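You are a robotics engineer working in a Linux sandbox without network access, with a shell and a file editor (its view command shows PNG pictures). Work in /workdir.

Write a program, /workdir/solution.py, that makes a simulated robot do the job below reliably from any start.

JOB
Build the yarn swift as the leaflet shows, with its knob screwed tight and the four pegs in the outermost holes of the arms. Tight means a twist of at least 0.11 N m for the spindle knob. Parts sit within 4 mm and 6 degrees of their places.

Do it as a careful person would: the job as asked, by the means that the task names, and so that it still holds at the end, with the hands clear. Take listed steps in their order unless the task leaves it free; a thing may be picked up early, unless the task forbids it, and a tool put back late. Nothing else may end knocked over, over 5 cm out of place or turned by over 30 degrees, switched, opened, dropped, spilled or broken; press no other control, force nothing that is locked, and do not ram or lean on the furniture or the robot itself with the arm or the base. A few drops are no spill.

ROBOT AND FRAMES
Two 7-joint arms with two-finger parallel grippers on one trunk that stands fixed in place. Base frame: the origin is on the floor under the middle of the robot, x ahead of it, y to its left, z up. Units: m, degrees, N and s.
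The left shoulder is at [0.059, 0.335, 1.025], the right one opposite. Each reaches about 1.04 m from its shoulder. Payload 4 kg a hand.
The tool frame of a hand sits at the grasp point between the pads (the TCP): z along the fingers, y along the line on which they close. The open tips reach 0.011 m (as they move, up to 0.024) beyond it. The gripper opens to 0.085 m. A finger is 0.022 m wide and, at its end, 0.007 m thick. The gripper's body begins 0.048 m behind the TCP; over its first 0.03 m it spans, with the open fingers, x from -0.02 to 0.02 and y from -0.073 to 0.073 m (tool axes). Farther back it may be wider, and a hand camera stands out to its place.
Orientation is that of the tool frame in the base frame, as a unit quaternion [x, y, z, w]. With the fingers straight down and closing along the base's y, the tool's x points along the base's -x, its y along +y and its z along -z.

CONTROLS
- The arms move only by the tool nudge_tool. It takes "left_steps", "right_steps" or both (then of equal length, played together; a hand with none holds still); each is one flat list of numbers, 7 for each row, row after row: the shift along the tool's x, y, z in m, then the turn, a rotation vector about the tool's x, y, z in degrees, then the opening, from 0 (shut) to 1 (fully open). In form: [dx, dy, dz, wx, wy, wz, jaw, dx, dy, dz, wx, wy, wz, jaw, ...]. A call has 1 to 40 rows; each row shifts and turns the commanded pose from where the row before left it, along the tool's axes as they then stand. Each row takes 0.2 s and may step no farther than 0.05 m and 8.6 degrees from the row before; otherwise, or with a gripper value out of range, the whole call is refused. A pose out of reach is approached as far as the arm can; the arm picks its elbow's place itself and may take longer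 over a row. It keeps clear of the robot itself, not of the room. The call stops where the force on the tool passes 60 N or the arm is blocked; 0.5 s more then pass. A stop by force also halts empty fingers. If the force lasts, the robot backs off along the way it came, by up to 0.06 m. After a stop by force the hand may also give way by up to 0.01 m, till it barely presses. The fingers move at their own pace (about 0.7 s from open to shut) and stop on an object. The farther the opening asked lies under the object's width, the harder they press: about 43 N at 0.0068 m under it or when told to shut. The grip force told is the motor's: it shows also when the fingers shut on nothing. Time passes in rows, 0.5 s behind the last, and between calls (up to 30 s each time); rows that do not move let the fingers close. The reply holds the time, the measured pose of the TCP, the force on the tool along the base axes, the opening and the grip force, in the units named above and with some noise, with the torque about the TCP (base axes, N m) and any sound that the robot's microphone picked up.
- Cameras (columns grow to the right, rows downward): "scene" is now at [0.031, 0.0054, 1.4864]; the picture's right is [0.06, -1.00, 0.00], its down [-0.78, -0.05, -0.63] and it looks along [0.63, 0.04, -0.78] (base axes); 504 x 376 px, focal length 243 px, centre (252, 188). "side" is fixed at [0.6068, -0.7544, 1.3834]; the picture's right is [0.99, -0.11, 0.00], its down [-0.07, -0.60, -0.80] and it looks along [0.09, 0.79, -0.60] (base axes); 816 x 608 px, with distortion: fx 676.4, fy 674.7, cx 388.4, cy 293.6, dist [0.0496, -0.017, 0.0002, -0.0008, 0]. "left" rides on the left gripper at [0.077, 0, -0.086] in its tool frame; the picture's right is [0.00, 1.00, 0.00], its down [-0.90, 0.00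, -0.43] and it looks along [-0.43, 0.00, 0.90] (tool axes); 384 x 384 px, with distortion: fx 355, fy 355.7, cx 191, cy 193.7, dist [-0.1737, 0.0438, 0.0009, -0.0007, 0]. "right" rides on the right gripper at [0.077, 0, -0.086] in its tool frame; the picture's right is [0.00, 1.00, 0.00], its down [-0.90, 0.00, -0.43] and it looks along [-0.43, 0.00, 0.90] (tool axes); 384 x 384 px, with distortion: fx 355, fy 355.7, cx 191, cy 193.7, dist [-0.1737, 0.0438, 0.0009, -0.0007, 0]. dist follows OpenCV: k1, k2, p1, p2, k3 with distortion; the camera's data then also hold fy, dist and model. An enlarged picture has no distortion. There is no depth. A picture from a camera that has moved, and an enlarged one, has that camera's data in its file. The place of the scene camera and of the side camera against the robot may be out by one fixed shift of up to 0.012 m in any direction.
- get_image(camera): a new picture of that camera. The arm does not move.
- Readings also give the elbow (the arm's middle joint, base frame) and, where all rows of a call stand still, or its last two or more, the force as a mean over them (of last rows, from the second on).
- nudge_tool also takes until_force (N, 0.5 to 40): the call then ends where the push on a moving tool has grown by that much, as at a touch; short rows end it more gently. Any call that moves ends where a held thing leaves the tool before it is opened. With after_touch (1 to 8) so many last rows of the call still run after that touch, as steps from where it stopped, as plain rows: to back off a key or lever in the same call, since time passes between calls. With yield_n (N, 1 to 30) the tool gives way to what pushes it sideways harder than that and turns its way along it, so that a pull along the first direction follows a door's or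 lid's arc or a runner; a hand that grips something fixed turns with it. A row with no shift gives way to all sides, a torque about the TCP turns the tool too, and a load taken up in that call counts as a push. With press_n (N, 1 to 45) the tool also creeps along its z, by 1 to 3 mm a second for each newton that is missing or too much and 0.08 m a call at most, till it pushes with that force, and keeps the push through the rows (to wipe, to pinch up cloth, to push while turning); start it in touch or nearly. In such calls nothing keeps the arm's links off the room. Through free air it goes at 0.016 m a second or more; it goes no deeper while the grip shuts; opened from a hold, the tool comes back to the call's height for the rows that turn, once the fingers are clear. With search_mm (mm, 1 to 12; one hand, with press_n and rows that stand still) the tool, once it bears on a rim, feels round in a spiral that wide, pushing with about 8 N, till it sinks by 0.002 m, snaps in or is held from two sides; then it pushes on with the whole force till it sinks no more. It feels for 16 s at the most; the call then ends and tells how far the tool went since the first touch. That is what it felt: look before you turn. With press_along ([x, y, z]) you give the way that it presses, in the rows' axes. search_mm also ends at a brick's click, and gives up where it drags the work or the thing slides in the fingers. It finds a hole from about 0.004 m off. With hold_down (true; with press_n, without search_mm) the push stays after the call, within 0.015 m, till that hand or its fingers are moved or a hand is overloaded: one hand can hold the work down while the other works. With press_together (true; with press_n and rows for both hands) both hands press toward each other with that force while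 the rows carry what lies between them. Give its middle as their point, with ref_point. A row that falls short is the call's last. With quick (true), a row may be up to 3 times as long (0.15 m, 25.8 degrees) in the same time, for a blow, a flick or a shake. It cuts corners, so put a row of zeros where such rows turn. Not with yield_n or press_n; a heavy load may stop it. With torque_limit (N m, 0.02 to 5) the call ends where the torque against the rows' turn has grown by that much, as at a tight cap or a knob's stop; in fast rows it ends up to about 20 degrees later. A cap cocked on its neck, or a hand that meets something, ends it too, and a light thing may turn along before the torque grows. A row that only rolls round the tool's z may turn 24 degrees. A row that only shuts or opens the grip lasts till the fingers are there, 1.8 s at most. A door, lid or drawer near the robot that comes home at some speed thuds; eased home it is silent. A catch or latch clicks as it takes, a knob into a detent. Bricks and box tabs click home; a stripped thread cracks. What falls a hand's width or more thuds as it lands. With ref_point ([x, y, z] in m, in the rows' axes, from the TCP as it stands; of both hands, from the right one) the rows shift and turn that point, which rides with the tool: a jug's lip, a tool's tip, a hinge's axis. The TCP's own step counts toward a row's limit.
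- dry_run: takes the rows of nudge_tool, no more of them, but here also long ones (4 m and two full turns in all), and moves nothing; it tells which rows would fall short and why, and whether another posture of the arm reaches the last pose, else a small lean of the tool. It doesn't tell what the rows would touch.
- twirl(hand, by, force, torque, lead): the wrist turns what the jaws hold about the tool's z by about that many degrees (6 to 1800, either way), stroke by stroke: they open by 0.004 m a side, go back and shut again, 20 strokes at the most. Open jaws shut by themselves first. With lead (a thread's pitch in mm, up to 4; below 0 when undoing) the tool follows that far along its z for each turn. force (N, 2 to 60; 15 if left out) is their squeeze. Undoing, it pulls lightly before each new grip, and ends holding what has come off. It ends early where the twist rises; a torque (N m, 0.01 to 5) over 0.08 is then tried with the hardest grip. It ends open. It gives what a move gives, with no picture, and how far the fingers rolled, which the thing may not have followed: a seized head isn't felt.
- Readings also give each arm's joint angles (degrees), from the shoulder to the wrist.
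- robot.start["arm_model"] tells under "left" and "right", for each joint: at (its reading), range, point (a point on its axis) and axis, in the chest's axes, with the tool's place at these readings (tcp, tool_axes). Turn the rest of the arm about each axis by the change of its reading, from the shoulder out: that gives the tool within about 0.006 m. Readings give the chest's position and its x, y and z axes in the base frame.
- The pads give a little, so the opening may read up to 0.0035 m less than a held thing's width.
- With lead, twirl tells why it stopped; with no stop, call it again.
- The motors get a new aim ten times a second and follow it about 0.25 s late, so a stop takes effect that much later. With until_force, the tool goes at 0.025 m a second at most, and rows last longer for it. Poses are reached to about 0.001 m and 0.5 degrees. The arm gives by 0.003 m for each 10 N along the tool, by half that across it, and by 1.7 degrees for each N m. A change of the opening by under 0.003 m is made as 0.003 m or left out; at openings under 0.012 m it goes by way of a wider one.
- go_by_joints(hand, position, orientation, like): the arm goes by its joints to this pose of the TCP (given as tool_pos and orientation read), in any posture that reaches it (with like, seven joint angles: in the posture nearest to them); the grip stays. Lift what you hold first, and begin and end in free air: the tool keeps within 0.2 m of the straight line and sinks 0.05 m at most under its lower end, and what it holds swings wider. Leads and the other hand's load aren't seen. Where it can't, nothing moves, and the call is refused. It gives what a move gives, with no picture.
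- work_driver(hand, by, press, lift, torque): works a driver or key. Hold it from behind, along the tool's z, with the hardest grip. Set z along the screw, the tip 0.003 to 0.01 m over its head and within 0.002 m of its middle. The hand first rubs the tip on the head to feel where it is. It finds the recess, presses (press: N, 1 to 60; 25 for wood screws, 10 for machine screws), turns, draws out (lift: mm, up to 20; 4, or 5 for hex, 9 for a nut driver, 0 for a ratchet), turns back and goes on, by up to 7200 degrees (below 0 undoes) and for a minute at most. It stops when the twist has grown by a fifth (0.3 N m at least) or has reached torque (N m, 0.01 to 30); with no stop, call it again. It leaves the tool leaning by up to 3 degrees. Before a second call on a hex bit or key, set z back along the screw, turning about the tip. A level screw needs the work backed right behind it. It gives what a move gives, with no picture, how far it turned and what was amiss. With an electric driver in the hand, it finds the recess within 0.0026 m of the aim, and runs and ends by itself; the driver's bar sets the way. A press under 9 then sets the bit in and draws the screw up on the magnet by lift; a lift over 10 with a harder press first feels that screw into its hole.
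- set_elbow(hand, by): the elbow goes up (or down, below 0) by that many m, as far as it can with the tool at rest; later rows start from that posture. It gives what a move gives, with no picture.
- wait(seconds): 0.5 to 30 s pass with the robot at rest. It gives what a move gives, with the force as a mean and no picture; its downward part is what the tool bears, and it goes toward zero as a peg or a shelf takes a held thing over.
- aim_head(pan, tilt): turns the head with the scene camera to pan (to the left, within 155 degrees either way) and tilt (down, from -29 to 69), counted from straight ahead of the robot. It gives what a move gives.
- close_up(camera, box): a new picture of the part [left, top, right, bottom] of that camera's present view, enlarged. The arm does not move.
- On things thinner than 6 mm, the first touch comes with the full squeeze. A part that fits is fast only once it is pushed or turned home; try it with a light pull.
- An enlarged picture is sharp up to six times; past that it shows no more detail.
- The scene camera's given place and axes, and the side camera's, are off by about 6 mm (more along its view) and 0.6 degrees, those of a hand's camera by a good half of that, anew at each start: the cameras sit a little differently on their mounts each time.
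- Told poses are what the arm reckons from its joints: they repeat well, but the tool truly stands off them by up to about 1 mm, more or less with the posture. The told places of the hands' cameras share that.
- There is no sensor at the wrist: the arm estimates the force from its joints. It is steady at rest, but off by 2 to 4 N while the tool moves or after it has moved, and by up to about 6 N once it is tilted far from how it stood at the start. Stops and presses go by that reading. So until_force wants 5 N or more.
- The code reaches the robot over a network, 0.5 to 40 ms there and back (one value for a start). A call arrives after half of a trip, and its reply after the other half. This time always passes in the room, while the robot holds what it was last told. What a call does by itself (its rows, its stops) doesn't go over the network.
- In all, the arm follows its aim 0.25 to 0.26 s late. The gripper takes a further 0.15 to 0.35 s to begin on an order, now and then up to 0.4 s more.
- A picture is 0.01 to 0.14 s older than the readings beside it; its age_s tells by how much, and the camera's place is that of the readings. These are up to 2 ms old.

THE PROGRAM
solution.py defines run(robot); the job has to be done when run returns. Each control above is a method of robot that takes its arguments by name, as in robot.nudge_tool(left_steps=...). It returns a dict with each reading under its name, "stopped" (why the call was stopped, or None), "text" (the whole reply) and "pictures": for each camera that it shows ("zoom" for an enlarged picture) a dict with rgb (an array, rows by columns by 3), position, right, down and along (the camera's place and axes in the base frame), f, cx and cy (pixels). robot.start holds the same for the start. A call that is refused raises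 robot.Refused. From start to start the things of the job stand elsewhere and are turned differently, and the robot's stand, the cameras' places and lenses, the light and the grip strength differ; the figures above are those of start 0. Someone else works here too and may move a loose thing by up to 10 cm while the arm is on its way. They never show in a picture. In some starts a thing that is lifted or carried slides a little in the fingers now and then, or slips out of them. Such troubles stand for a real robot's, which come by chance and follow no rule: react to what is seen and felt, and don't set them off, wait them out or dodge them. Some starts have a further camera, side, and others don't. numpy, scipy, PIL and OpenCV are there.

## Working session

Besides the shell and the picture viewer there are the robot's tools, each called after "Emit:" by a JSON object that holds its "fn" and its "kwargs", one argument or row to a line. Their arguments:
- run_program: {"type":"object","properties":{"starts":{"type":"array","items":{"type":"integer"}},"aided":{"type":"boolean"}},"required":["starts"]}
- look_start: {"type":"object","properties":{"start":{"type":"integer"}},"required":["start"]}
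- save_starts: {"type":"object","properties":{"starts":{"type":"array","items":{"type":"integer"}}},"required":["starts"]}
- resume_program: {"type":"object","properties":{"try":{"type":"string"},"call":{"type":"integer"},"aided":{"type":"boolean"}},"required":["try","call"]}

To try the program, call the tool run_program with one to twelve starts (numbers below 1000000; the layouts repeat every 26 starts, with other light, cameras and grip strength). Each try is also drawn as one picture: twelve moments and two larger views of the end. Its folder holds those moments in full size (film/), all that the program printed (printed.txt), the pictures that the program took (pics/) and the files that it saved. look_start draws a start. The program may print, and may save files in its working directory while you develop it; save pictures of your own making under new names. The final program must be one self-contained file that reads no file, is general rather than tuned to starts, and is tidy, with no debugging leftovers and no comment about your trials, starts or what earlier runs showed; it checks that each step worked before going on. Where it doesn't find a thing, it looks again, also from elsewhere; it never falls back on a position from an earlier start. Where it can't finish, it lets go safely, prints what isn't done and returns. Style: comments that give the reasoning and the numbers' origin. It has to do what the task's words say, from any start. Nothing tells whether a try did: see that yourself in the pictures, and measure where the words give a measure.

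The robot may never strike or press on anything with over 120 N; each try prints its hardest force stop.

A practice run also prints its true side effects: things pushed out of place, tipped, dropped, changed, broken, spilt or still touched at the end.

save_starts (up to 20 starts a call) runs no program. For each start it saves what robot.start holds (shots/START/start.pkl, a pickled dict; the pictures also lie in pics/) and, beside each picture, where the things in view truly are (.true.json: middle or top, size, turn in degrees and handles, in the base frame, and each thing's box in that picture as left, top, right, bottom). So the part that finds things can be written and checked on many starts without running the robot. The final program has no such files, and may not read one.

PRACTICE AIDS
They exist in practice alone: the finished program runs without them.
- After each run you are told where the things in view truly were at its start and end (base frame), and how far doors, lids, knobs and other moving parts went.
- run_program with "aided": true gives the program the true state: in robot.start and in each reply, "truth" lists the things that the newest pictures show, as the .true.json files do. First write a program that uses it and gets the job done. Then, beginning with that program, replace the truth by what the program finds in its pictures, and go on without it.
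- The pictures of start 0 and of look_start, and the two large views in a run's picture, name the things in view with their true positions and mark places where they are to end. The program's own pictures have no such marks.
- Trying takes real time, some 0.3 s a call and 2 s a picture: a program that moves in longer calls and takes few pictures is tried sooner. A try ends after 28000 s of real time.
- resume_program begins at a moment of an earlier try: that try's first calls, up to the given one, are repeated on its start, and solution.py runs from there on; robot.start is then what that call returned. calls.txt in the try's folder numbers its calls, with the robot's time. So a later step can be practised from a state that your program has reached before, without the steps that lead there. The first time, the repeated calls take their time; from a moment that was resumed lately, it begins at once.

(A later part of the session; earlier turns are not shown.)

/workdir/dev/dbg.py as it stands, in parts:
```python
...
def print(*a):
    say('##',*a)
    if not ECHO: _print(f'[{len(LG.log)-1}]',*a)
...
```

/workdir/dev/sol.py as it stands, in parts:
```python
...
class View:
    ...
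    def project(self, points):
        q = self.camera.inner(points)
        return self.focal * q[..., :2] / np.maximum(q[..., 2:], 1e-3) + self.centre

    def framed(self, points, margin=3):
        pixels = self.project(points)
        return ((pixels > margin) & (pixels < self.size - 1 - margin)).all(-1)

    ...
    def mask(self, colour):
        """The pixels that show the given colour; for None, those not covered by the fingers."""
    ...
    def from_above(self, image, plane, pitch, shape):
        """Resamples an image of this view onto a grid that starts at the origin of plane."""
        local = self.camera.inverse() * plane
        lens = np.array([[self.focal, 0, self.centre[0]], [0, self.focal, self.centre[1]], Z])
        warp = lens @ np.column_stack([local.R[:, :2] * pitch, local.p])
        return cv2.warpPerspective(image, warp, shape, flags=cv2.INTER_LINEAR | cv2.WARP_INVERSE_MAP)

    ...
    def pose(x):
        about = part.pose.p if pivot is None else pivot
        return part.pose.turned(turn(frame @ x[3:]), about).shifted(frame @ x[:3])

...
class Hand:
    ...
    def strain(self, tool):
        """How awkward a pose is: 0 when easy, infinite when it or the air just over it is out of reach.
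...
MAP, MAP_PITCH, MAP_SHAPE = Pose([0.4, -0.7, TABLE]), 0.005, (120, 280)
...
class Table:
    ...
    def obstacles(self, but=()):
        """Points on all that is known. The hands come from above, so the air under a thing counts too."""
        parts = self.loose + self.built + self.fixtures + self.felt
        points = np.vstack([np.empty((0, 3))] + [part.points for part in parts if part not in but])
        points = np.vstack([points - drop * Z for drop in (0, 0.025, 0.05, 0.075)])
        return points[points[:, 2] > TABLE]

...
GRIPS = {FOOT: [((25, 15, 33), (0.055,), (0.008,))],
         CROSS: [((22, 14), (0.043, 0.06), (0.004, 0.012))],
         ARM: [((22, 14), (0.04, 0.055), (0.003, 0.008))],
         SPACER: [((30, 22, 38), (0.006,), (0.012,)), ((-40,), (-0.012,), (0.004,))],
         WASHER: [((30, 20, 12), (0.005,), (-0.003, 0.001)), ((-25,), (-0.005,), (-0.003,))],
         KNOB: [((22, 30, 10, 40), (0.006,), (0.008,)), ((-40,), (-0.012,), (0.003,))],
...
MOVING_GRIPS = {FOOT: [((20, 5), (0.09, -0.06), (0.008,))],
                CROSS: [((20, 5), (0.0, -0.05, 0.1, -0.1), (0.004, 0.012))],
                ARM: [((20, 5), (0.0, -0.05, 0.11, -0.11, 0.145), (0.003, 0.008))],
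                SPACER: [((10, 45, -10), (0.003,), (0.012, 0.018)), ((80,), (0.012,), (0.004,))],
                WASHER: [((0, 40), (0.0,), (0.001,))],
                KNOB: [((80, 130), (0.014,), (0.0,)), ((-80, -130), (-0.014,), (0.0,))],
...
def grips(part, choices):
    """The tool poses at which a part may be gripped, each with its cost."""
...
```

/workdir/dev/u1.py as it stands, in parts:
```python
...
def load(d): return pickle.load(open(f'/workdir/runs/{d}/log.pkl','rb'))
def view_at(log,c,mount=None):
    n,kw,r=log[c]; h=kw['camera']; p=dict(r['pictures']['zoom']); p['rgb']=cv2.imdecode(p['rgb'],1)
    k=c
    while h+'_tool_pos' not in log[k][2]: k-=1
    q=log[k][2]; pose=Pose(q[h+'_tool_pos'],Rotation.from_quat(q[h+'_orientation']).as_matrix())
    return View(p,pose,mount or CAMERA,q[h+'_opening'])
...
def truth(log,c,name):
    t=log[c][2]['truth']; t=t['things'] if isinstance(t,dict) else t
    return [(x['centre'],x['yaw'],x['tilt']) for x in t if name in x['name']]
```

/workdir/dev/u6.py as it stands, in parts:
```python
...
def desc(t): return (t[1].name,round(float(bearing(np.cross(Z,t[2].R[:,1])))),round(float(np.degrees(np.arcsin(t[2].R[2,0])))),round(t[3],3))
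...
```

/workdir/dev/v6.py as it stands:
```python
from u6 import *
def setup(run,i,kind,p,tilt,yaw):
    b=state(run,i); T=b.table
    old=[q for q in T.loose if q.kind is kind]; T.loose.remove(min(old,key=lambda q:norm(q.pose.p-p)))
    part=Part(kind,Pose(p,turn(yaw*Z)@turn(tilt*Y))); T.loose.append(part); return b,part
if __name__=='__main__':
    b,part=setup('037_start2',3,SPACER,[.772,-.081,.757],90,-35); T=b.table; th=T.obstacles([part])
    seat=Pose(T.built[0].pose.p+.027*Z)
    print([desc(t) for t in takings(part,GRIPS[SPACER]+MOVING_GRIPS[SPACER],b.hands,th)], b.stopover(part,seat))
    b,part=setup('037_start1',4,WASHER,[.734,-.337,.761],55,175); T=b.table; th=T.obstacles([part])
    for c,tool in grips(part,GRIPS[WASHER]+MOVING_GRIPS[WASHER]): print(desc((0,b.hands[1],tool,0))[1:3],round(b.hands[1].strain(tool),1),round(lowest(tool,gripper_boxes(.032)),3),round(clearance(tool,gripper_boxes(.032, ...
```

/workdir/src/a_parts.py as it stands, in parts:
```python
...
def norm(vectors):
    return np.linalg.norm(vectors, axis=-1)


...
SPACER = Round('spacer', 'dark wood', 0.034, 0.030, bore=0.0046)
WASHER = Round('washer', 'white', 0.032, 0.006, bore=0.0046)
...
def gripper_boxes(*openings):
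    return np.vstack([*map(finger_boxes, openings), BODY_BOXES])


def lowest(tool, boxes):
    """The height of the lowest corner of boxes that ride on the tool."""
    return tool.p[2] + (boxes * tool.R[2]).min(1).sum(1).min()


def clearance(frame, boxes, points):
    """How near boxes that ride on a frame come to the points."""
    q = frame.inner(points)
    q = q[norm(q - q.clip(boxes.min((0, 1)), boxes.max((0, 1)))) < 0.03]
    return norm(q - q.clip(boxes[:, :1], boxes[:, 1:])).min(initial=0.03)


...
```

```bash
cd /workdir/dev && cat > w1.py <<'EOF'
from v6 import *
b,part=setup('037_start2',3,SPACER,[.772,-.081,.757],90,-35); T=b.table; th=T.obstacles([part])
print([(p.kind.name,(p.pose.p*1000).round(),round(p.yaw)) for p in T.loose+T.built+T.fixtures+T.felt])
for c,tool in grips(part,GRIPS[SPACER]+MOVING_GRIPS[SPACER]): print(desc((0,b.hands[1],tool,0))[1:3],[round(h.strain(tool),1) for h in b.hands],round(lowest(tool,gripper_boxes(.034)),3),round(clearance(tool,gripper_boxes(.034,.041),th),3))
b,part=setup('037_start1',4,WASHER,[.734,-.337,.761],55,175); T=b.table; th=T.obstacles([part])
print([(p.kind.name,(p.pose.p*1000).round(),round(p.yaw)) for p in T.loose+T.built+T.fixtures+T.felt])
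EOF
python3 w1.py; cat ../runs/037_start2/printed.txt | head -30; cat ../runs/037_start1/printed.txt | head -30
```

```text
[('arm', array([704., 250., 754.]), 0), ('arm', array([704., 316., 753.]), 0), ('washer', array([ 732., -385.,  759.]), 0), ('washer', array([ 792., -385.,  758.]), 0), ('knob', array([ 670., -385.,  752.]), 0), ('peg', array([ 681., -343.,  751.]), -163), ('peg', array([ 747., -340.,  751.]), -150), ('peg', array([ 612., -345.,  752.]), 180), ('peg', array([ 811., -336.,  752.]), -137), ('spacer', array([772., -81., 757.]), -35), ('spindle foot', array([634., -30., 752.]), 90), ('cross foot', array([634., -30., 752.]), -180), ('peg rack', array([ 699., -305.,  754.]), 0)]
(-35, -60) [inf, inf] 0.714 0.024
(145, 60) [inf, inf] 0.545 0.024
(-35, -68) [inf, inf] 0.698 0.024
(145, 68) [inf, inf] 0.578 0.024
(-35, -52) [inf, inf] 0.73 0.024
(145, 52) [inf, inf] 0.515 0.024
(-35, -50) [inf, inf] 0.506 0.016
(145, 50) [inf, inf] 0.746 0.016
(-35, -80) [inf, inf] 0.675 0.024
(145, 80) [inf, inf] 0.638 0.024
(-35, -80) [inf, inf] 0.675 0.03
(145, 80) [inf, inf] 0.638 0.03
(-35, -45) [inf, inf] 0.736 0.024
(145, 45) [inf, inf] 0.496 0.024
(-35, -45) [inf, inf] 0.736 0.03
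(145, 45) [inf, inf] 0.496 0.03
(-35, -80) [inf, inf] 0.64 0.024
(145, 80) [inf, inf] 0.707 0.024
(-35, -80) [inf, inf] 0.64 0.03
(145, 80) [inf, inf] 0.707 0.03
(-35, -10) [inf, inf] 0.745 0.016
(145, 10) [inf, inf] 0.438 0.016
[('arm', array([695., 292., 755.]), 177), ('arm', array([698., 358., 754.]), 177), ('washer', array([ 800., -339.,  760.]), 0), ('knob', array([ 541., -330.,  748.]), 0), ('peg', array([ 794., -259.,  799.]), 0), ('peg', array([ 680., -258.,  797.]), 0), ('peg', array([ 737., -258.,  798.]), 0), ('peg', array([ 623., -257.,  796.]), 0), ('washer', array([ 734., -337.,  761.]), 175), ('spindle foot', array([635., -30., 752.]), 90), ('cross foot', array([635., -30., 752.]), 180), ('spacer', array([635., -30., 779.]), 90), ('peg rack', array([ 708., -257.,  754.]), -1)]
drops {'spacer': [0.41], 'peg': [0.0, 0.3]}
[104] cross foot: it is no longer where it was
[203] sound thud
[203] DROPPED at [ 0.56 -0.22  0.9 ]
[204] spacer: it slipped out of the fingers
[257]   fetch spacer [772.  -81.3 757. ] tilt 90.0 q 0.86 | err [-2.  -0.3  0. ] tilt 90 yaw -35
[278] spacer: the fingers had no room to grip it
[305]   fetch spacer [771.9 -81.1 757. ] tilt 90.0 q 0.90 | err [-2.1 -0.1 -0. ] tilt 90 yaw -35
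[326] spacer: the fingers had no room to grip it
[352]   fetch spacer [771.9 -81.2 756.8] tilt 90.0 q 0.89 | err [-2.1 -0.2 -0.2] tilt 90 yaw -35
[373] spacer: the fingers had no room to grip it
[400]   fetch spacer [772.1 -81.3 757. ] tilt 90.0 q 0.90 | err [-1.9 -0.3  0. ] tilt 90 yaw -35
[400] spacer: the fingers had no room to grip it
[418]   fetch spacer [772.2 -81.2 757. ] tilt 90.0 q 0.90 | err [-1.8 -0.2  0. ] tilt 90 yaw -35
[418] spacer: the fingers had no room to grip it
[436]   fetch spacer [772. -81. 757.] tilt 90.0 q 0.88 | err [-2.  0.  0.] tilt 90 yaw -35
[457] spacer: the fingers had no room to grip it
[483]   fetch spacer [772.1 -81.2 757.1] tilt 90.0 q 0.89 | err [-1.9 -0.2  0.1] tilt 90 yaw -35
[504] spacer: the fingers had no room to grip it
[531]   fetch spacer [772.  -81.4 757. ] tilt 90.0 q 0.90 | err [-2.  -0.4 -0. ] tilt 90 yaw -35
[531] spacer: the fingers had no room to grip it
[549]   fetch spacer [772.  -81.2 757.1] tilt 90.0 q 0.89 | err [-2.  -0.2  0.1] tilt 90 yaw -35
[549] spacer: the fingers had no room to grip it
[567]   fetch spacer [772.  -81.1 757.2] tilt 90.0 q 0.89 | err [-2.  -0.1  0.2] tilt 90 yaw -35
[567] spacer: the fingers had no room to grip it
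[585]   fetch spacer [771.9 -81.2 757.2] tilt 90.0 q 0.90 | err [-2.1 -0.2  0.2] tilt 90 yaw -35
[585] spacer: the fingers had no room to grip it
[585] Gave up at: spacer. Not built in: 2 x arm, 1 x spacer, 2 x washer, 1 x knob, 4 x peg.
calls 589 clock 778.6 cpu 56
drops {'washer': [0.16], 'peg': [0.54]}
[104] cross foot: it is no longer where it was
[254] sound thud
[254] DROPPED at [ 0.74 -0.34  0.88]
[255] washer: it slipped out of the fingers
[280]   fetch washer [ 734.2 -337.3  761.3] tilt 55.1 q 0.86 | err [-0.8 -0.3  1.3] tilt 55 yaw 175
[280] washer: the fingers had no room to grip it
[445]   fetch washer [ 734.  -336.8  761.2] tilt 55.1 q 0.86 | err [-1.   0.2  1.2] tilt 55 yaw 175
[445] washer: the fingers had no room to grip it
[463]   fetch washer [ 734.3 -336.8  761.5] tilt 55.1 q 0.88 | err [-0.7  0.2  1.5] tilt 55 yaw 175
[463] washer: the fingers had no room to grip it
[481]   fetch washer [ 734.2 -336.8  761.4] tilt 55.1 q 0.86 | err [-0.8  0.2  1.4] tilt 55 yaw 175
[481] washer: the fingers had no room to grip it
[499]   fetch washer [ 734.3 -336.9  761.4] tilt 55.0 q 0.84 | err [-0.7  0.1  1.4] tilt 55 yaw 175
[499] washer: the fingers had no room to grip it
[517]   fetch washer [ 734.2 -336.6  761.2] tilt 55.1 q 0.86 | err [-0.8  0.4  1.2] tilt 55 yaw 175
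[517] washer: the fingers had no room to grip it
[535]   fetch washer [ 734.2 -336.8  761.2] tilt 55.0 q 0.85 | err [-0.8  0.2  1.2] tilt 55 yaw 175
[535] washer: the fingers had no room to grip it
[553]   fetch washer [ 734.3 -337.   761.4] tilt 55.1 q 0.86 | err [-0.7  0.   1.4] tilt 55 yaw 175
[553] washer: the fingers had no room to grip it
[571]   fetch washer [ 734.  -336.8  761.5] tilt 55.0 q 0.86 | err [-1.   0.2  1.5] tilt 55 yaw 175
[571] washer: the fingers had no room to grip it
[589]   fetch washer [ 734.3 -337.   761.3] tilt 55.0 q 0.86 | err [-0.7  0.   1.3] tilt 55 yaw 175
[589] washer: the fingers had no room to grip it
[607]   fetch washer [ 734.2 -336.9  761.3] tilt 55.1 q 0.86 | err [-0.8  0.1  1.3] tilt 55 yaw 175
[607] washer: the fingers had no room to grip it
[625]   fetch washer [ 734.2 -336.8  761.4] tilt 55.1 q 0.86 | err [-0.8  0.2  1.4] tilt 55 yaw 175
[625] washer: the fingers had no room to grip it
[643]   fetch washer [ 734.2 -336.8  761.3] tilt 55.1 q 0.87 | err [-0.8  0.2  1.3] tilt 55 yaw 175
```

View /workdir/runs/037_start2/film.png

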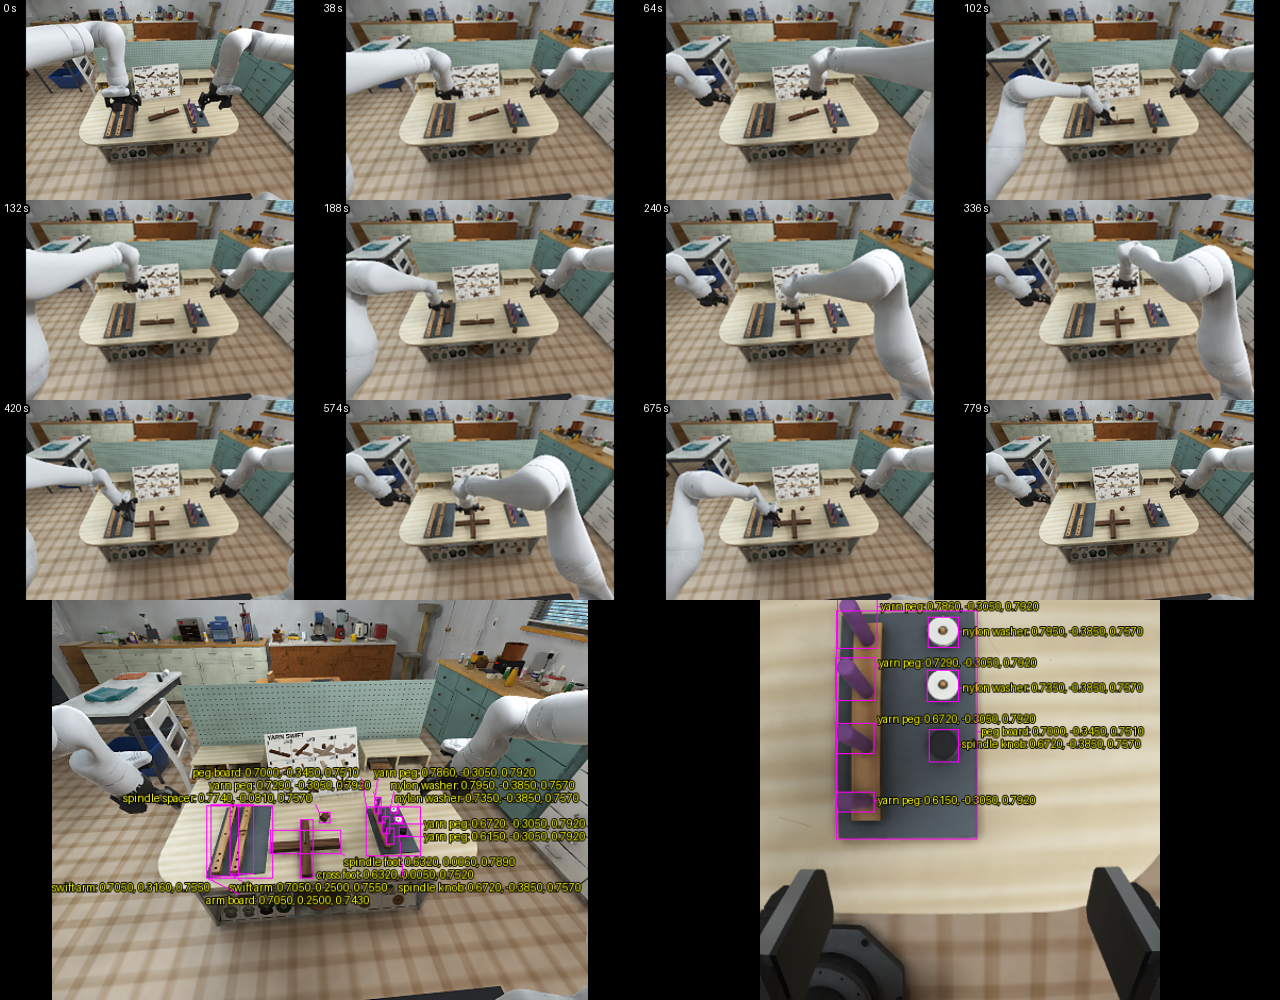

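```bash
cd /workdir && grep -n "stock" runs/037_start2/detail.txt | head -14 | cut -c1-260; echo; for d in runs/033_start* runs/037_start*; do echo -n "$d: "; grep "stock" $d/detail.txt | awk '{n=gsub(/peg[0-9,-]*\/9[0-9]|peg[0-9,-]*\/8[0-9]/,"&"); printf "%d", n}'; echo; done
```

```text
4:[21 32s]   stock arm703,249 armv704,315
5:[27 38s]   stock crov704,182 arm703,250 armv704,317
6:[37 51s]   stock spi706,-89 crov704,182 arm703,250 armv704,317 peg673,-325/90(0.64) peg610,-325/90(0.64) peg740,-332/90(0.57) peg802,-331/90(0.56)
7:[42 58s]   stock spi706,-89 crov704,182 arm703,250 armv704,317 spa535,-291 was732,-385 was792,-385 kno670,-385 peg670,-304 peg727,-305 peg784,-305 peg613,-305
9:[48 65s]   stock spi706,-89 crov704,182 arm703,250 armv704,317 spa535,-291 was732,-385 was792,-385 kno670,-385 peg681,-343/90 peg747,-340/90 peg612,-345/90 peg811,-336/90
20:[95 132s]   stock crov704,182 arm704,250 armv704,317 spa535,-291 was732,-385 was792,-385 kno670,-385 peg681,-343/90 peg747,-340/90 peg612,-345/90 peg811,-336/90
23:[113 150s]   stock crov762,195 armv704,316 arm704,249 spa535,-291 was732,-385 was792,-385 kno670,-385 peg681,-343/90 peg747,-340/90 peg612,-345/90 peg811,-336/90
27:[137 181s]   stock crov763,196(0.74) arm704,250 armv704,316 spa535,-291 was732,-385 was792,-385 kno670,-385 peg681,-343/90 peg747,-340/90 peg612,-345/90 peg811,-336/90
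42:[185 248s]   stock arm704,250 armv704,316 spa536,-292 was791,-385 was731,-385 kno671,-387 peg727,-305 peg670,-305 peg811,-336/90 peg613,-307
50:[210 281s]   stock arm704,250 armv704,316 was790,-384 was730,-383 kno670,-389 peg814,-327/90 peg669,-306 peg612,-307 peg727,-306
54:[230 304s]   stock arm703,248 armv703,314 was790,-384 was730,-383 kno670,-389 peg814,-327/90 peg669,-306 peg612,-307 peg727,-306
55:[236 309s]   stock arm704,249 armv704,316 spa771,-82/90 was790,-384 was730,-383 kno670,-389 peg814,-327/90 peg669,-306 peg612,-307 peg727,-306
56:[246 323s]   stock arm704,249 armv704,316 spa771,-81/90 was790,-384 was730,-383 kno670,-389 peg814,-327/90 peg737,-333/90(0.63) peg670,-325/90(0.63) peg799,-332/90(0.60)
57:[251 330s]   stock arm704,249 armv704,316 spa771,-81/90 was731,-385 was791,-385 kno669,-387 peg669,-305 peg784,-305 peg726,-305 peg612,-305

runs/033_start10: 00000000000000000
runs/033_start12: 001000000000001000000
runs/033_start16: 0000000010000111001110000
runs/033_start17: 0040000000000000011111111111
runs/033_start19: 0000000000000000
runs/033_start20: 00400000000000001100
runs/033_start22: 0000110000000000
runs/033_start23: 0000000000000001111110
runs/033_start24: 0000000000000000
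runs/033_start3: 0000000000000000
runs/033_start4: 0000440000000000
runs/033_start7: 0040441000000000
runs/037_start0: 00000000000044400000000342220000000021333002200004444400441111414440044000000444400000000000000000000000033330000000000000000000000
runs/037_start1: 000000000000000000000000000
runs/037_start13: 0000000000000000000322222222032222222203222222220211111111021111111102111111110111111111032222222203222222220322222222021111
runs/037_start2: 004044441111400000000000000000
runs/037_start25: 0030000000000000003003111111111111140031111111000011000111111111111111111111111111
runs/037_start5: 00000000000000000000
runs/037_start8: 00000000000000000000041110004000011
runs/037_start9: 00300000000000011100
```

```bash
cd /workdir/dev && cat > w2.py <<'EOF'
from u1 import *
import glob,os
for d in sorted(glob.glob('/workdir/runs/*/log.pkl')):
    run=d.split('/')[-2]
    if run<'018': continue
    try: log=load(run)
    except Exception as e: continue
    seen={}
    for c,(n,kw,r) in enumerate(log):
        if n=='close_up' and 'truth' in r:
            t=r['truth']; t=t['things'] if isinstance(t,dict) else t
            for x in t:
                if x['name'] in('spindle knob','spindle spacer','nylon washer') and x['tilt']>35 and x['centre'][2]<0.8:
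                    seen.setdefault((x['name'][8:],x['tilt']//10*10,tuple(np.round(x['centre'],2))),[]).append(c)
    if seen: print(run,[(k[0],k[1],[float(a) for a in k[2]],v[0],len(v)) for k,v in seen.items() if len(v)>2])
EOF
timeout 550 python3 w2.py
```

```text
020_start9 [('sher', 50, [0.79, -0.38, 0.76], 161, 72)]
037_start0 [('knob', 80, [0.62, -0.06, 0.78], 406, 101), ('knob', 80, [0.71, -0.01, 0.78], 910, 16), ('knob', 80, [0.61, 0.03, 0.78], 985, 51), ('knob', 80, [0.72, 0.03, 0.78], 1254, 41)]
037_start1 [('sher', 50, [0.74, -0.34, 0.76], 261, 127)]
037_start13 [('knob', 90, [2.27, -0.77, 0.02], 437, 187)]
037_start2 [('spacer', 90, [0.77, -0.08, 0.76], 210, 106)]
037_start25 [('sher', 180, [0.72, -0.07, 0.74], 464, 95)]
```

```bash
cd /workdir/dev && cat > w3.py <<'EOF'
from u1 import *
log=load('037_start0'); ims=[]
for c,(n,kw,r) in enumerate(log):
    if n=='close_up' and c>400:
        t=truth(log,c,'knob')
        if t and t[0][2]>35:
            v=view_at(log,c); px=v.project(np.array(t[0][0])); s=0.035*v.focal/norm(np.array(t[0][0])-v.camera.p)
            if v.framed(np.array([t[0][0]]),20).all() and s>60:
                im=cv2.getRectSubPix(v.rgb.astype(np.uint8),(int(2*s),int(2*s)),tuple(map(float,px))); im=cv2.resize(im,(240,240))
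                im=(255*(im/255.)**.6).astype(np.uint8)
                cv2.putText(im,f'{c} {t[0][1]} {t[0][2]}',(3,14),0,.5,(255,0,0)); ims.append(im)
print(len(ims)); ims=ims[::max(1,len(ims)//15)][:15]
while len(ims)%5: ims.append(ims[0]*0)
cv2.imwrite('../pics/m.png',np.vstack([np.hstack(ims[i:i+5]) for i in range(0,len(ims),5)])[...,::-1])
EOF
python3 w3.py
```

```text
32
```

View /workdir/pics/m.png

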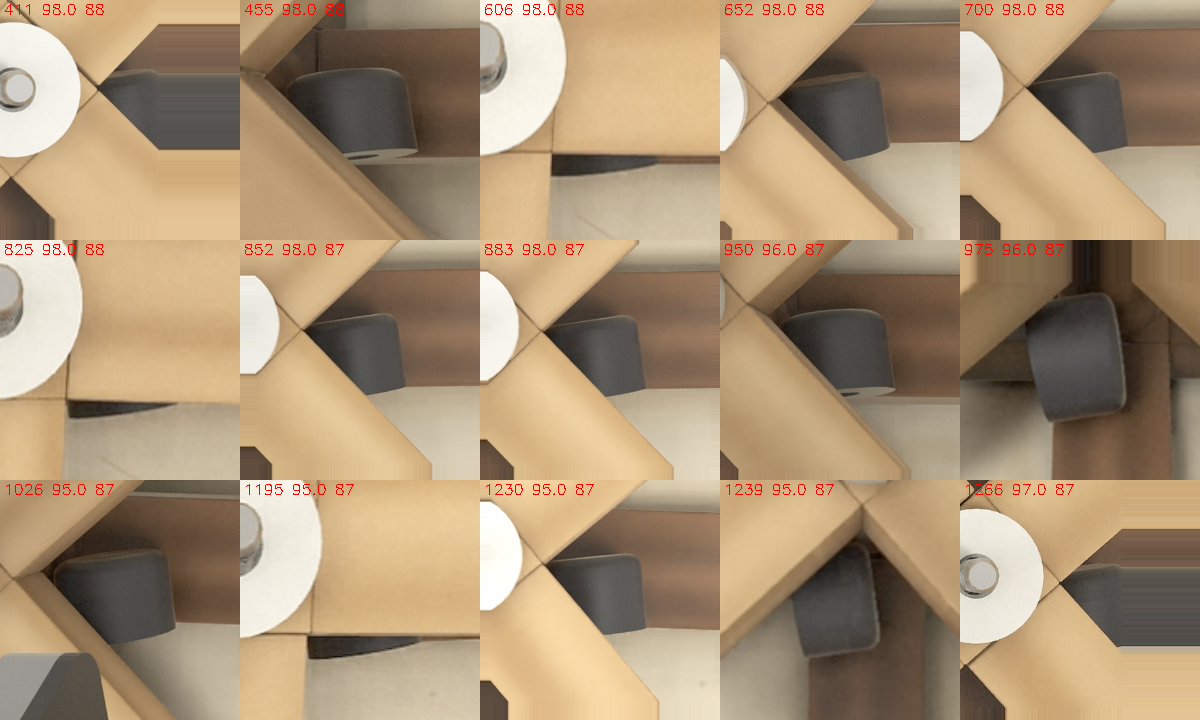

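```bash
cd /workdir/dev && cat > w4.py <<'EOF'
from u1 import *
import glob
def surveys(log):
    for c,(n,kw,r) in enumerate(log):
        if n=='close_up' and kw['box']==[0,0,384,384] and log[c-1][0]=='nudge_tool':
            v=view_at(log,c)
            if v.camera.p[2]>1.1 and v.opening>0.08 and v.camera.R[2,2]<-.99: yield c,v
if __name__=='__main__':
  ims=[]
  for run in ('037_start25','037_start0','033_start12','033_start23','033_start7','032_start6','033_start19','033_start3'):
    log=load(run); bare=0; row=[]
    for i,(c,v) in enumerate(surveys(log)):
        votes=v.mask('table')+0.5*v.mask('light wood')-2*v.mask('board')-v.mask('floor')
        bare=bare+v.from_above(votes,MAP,MAP_PITCH,MAP_SHAPE)
        if i==3: row.append(bare)
    row.append(bare)
    out=[]
    for b in row:
        m=cv2.medianBlur(np.float32(b),5)
        im=np.zeros(b.shape+(3,),np.uint8)+128; im[m>0.25]=(255,255,255); im[m<-0.25]=(0,0,200)
        out.append(cv2.resize(np.ascontiguousarray(im.transpose(1,0,2)[::-1,::-1]),None,fx=2,fy=2,interpolation=0))
    ims.append(np.hstack(out))
  cv2.imwrite('../pics/m.png',np.vstack(ims))
EOF
python3 w4.py
```

```text
(no output)
```

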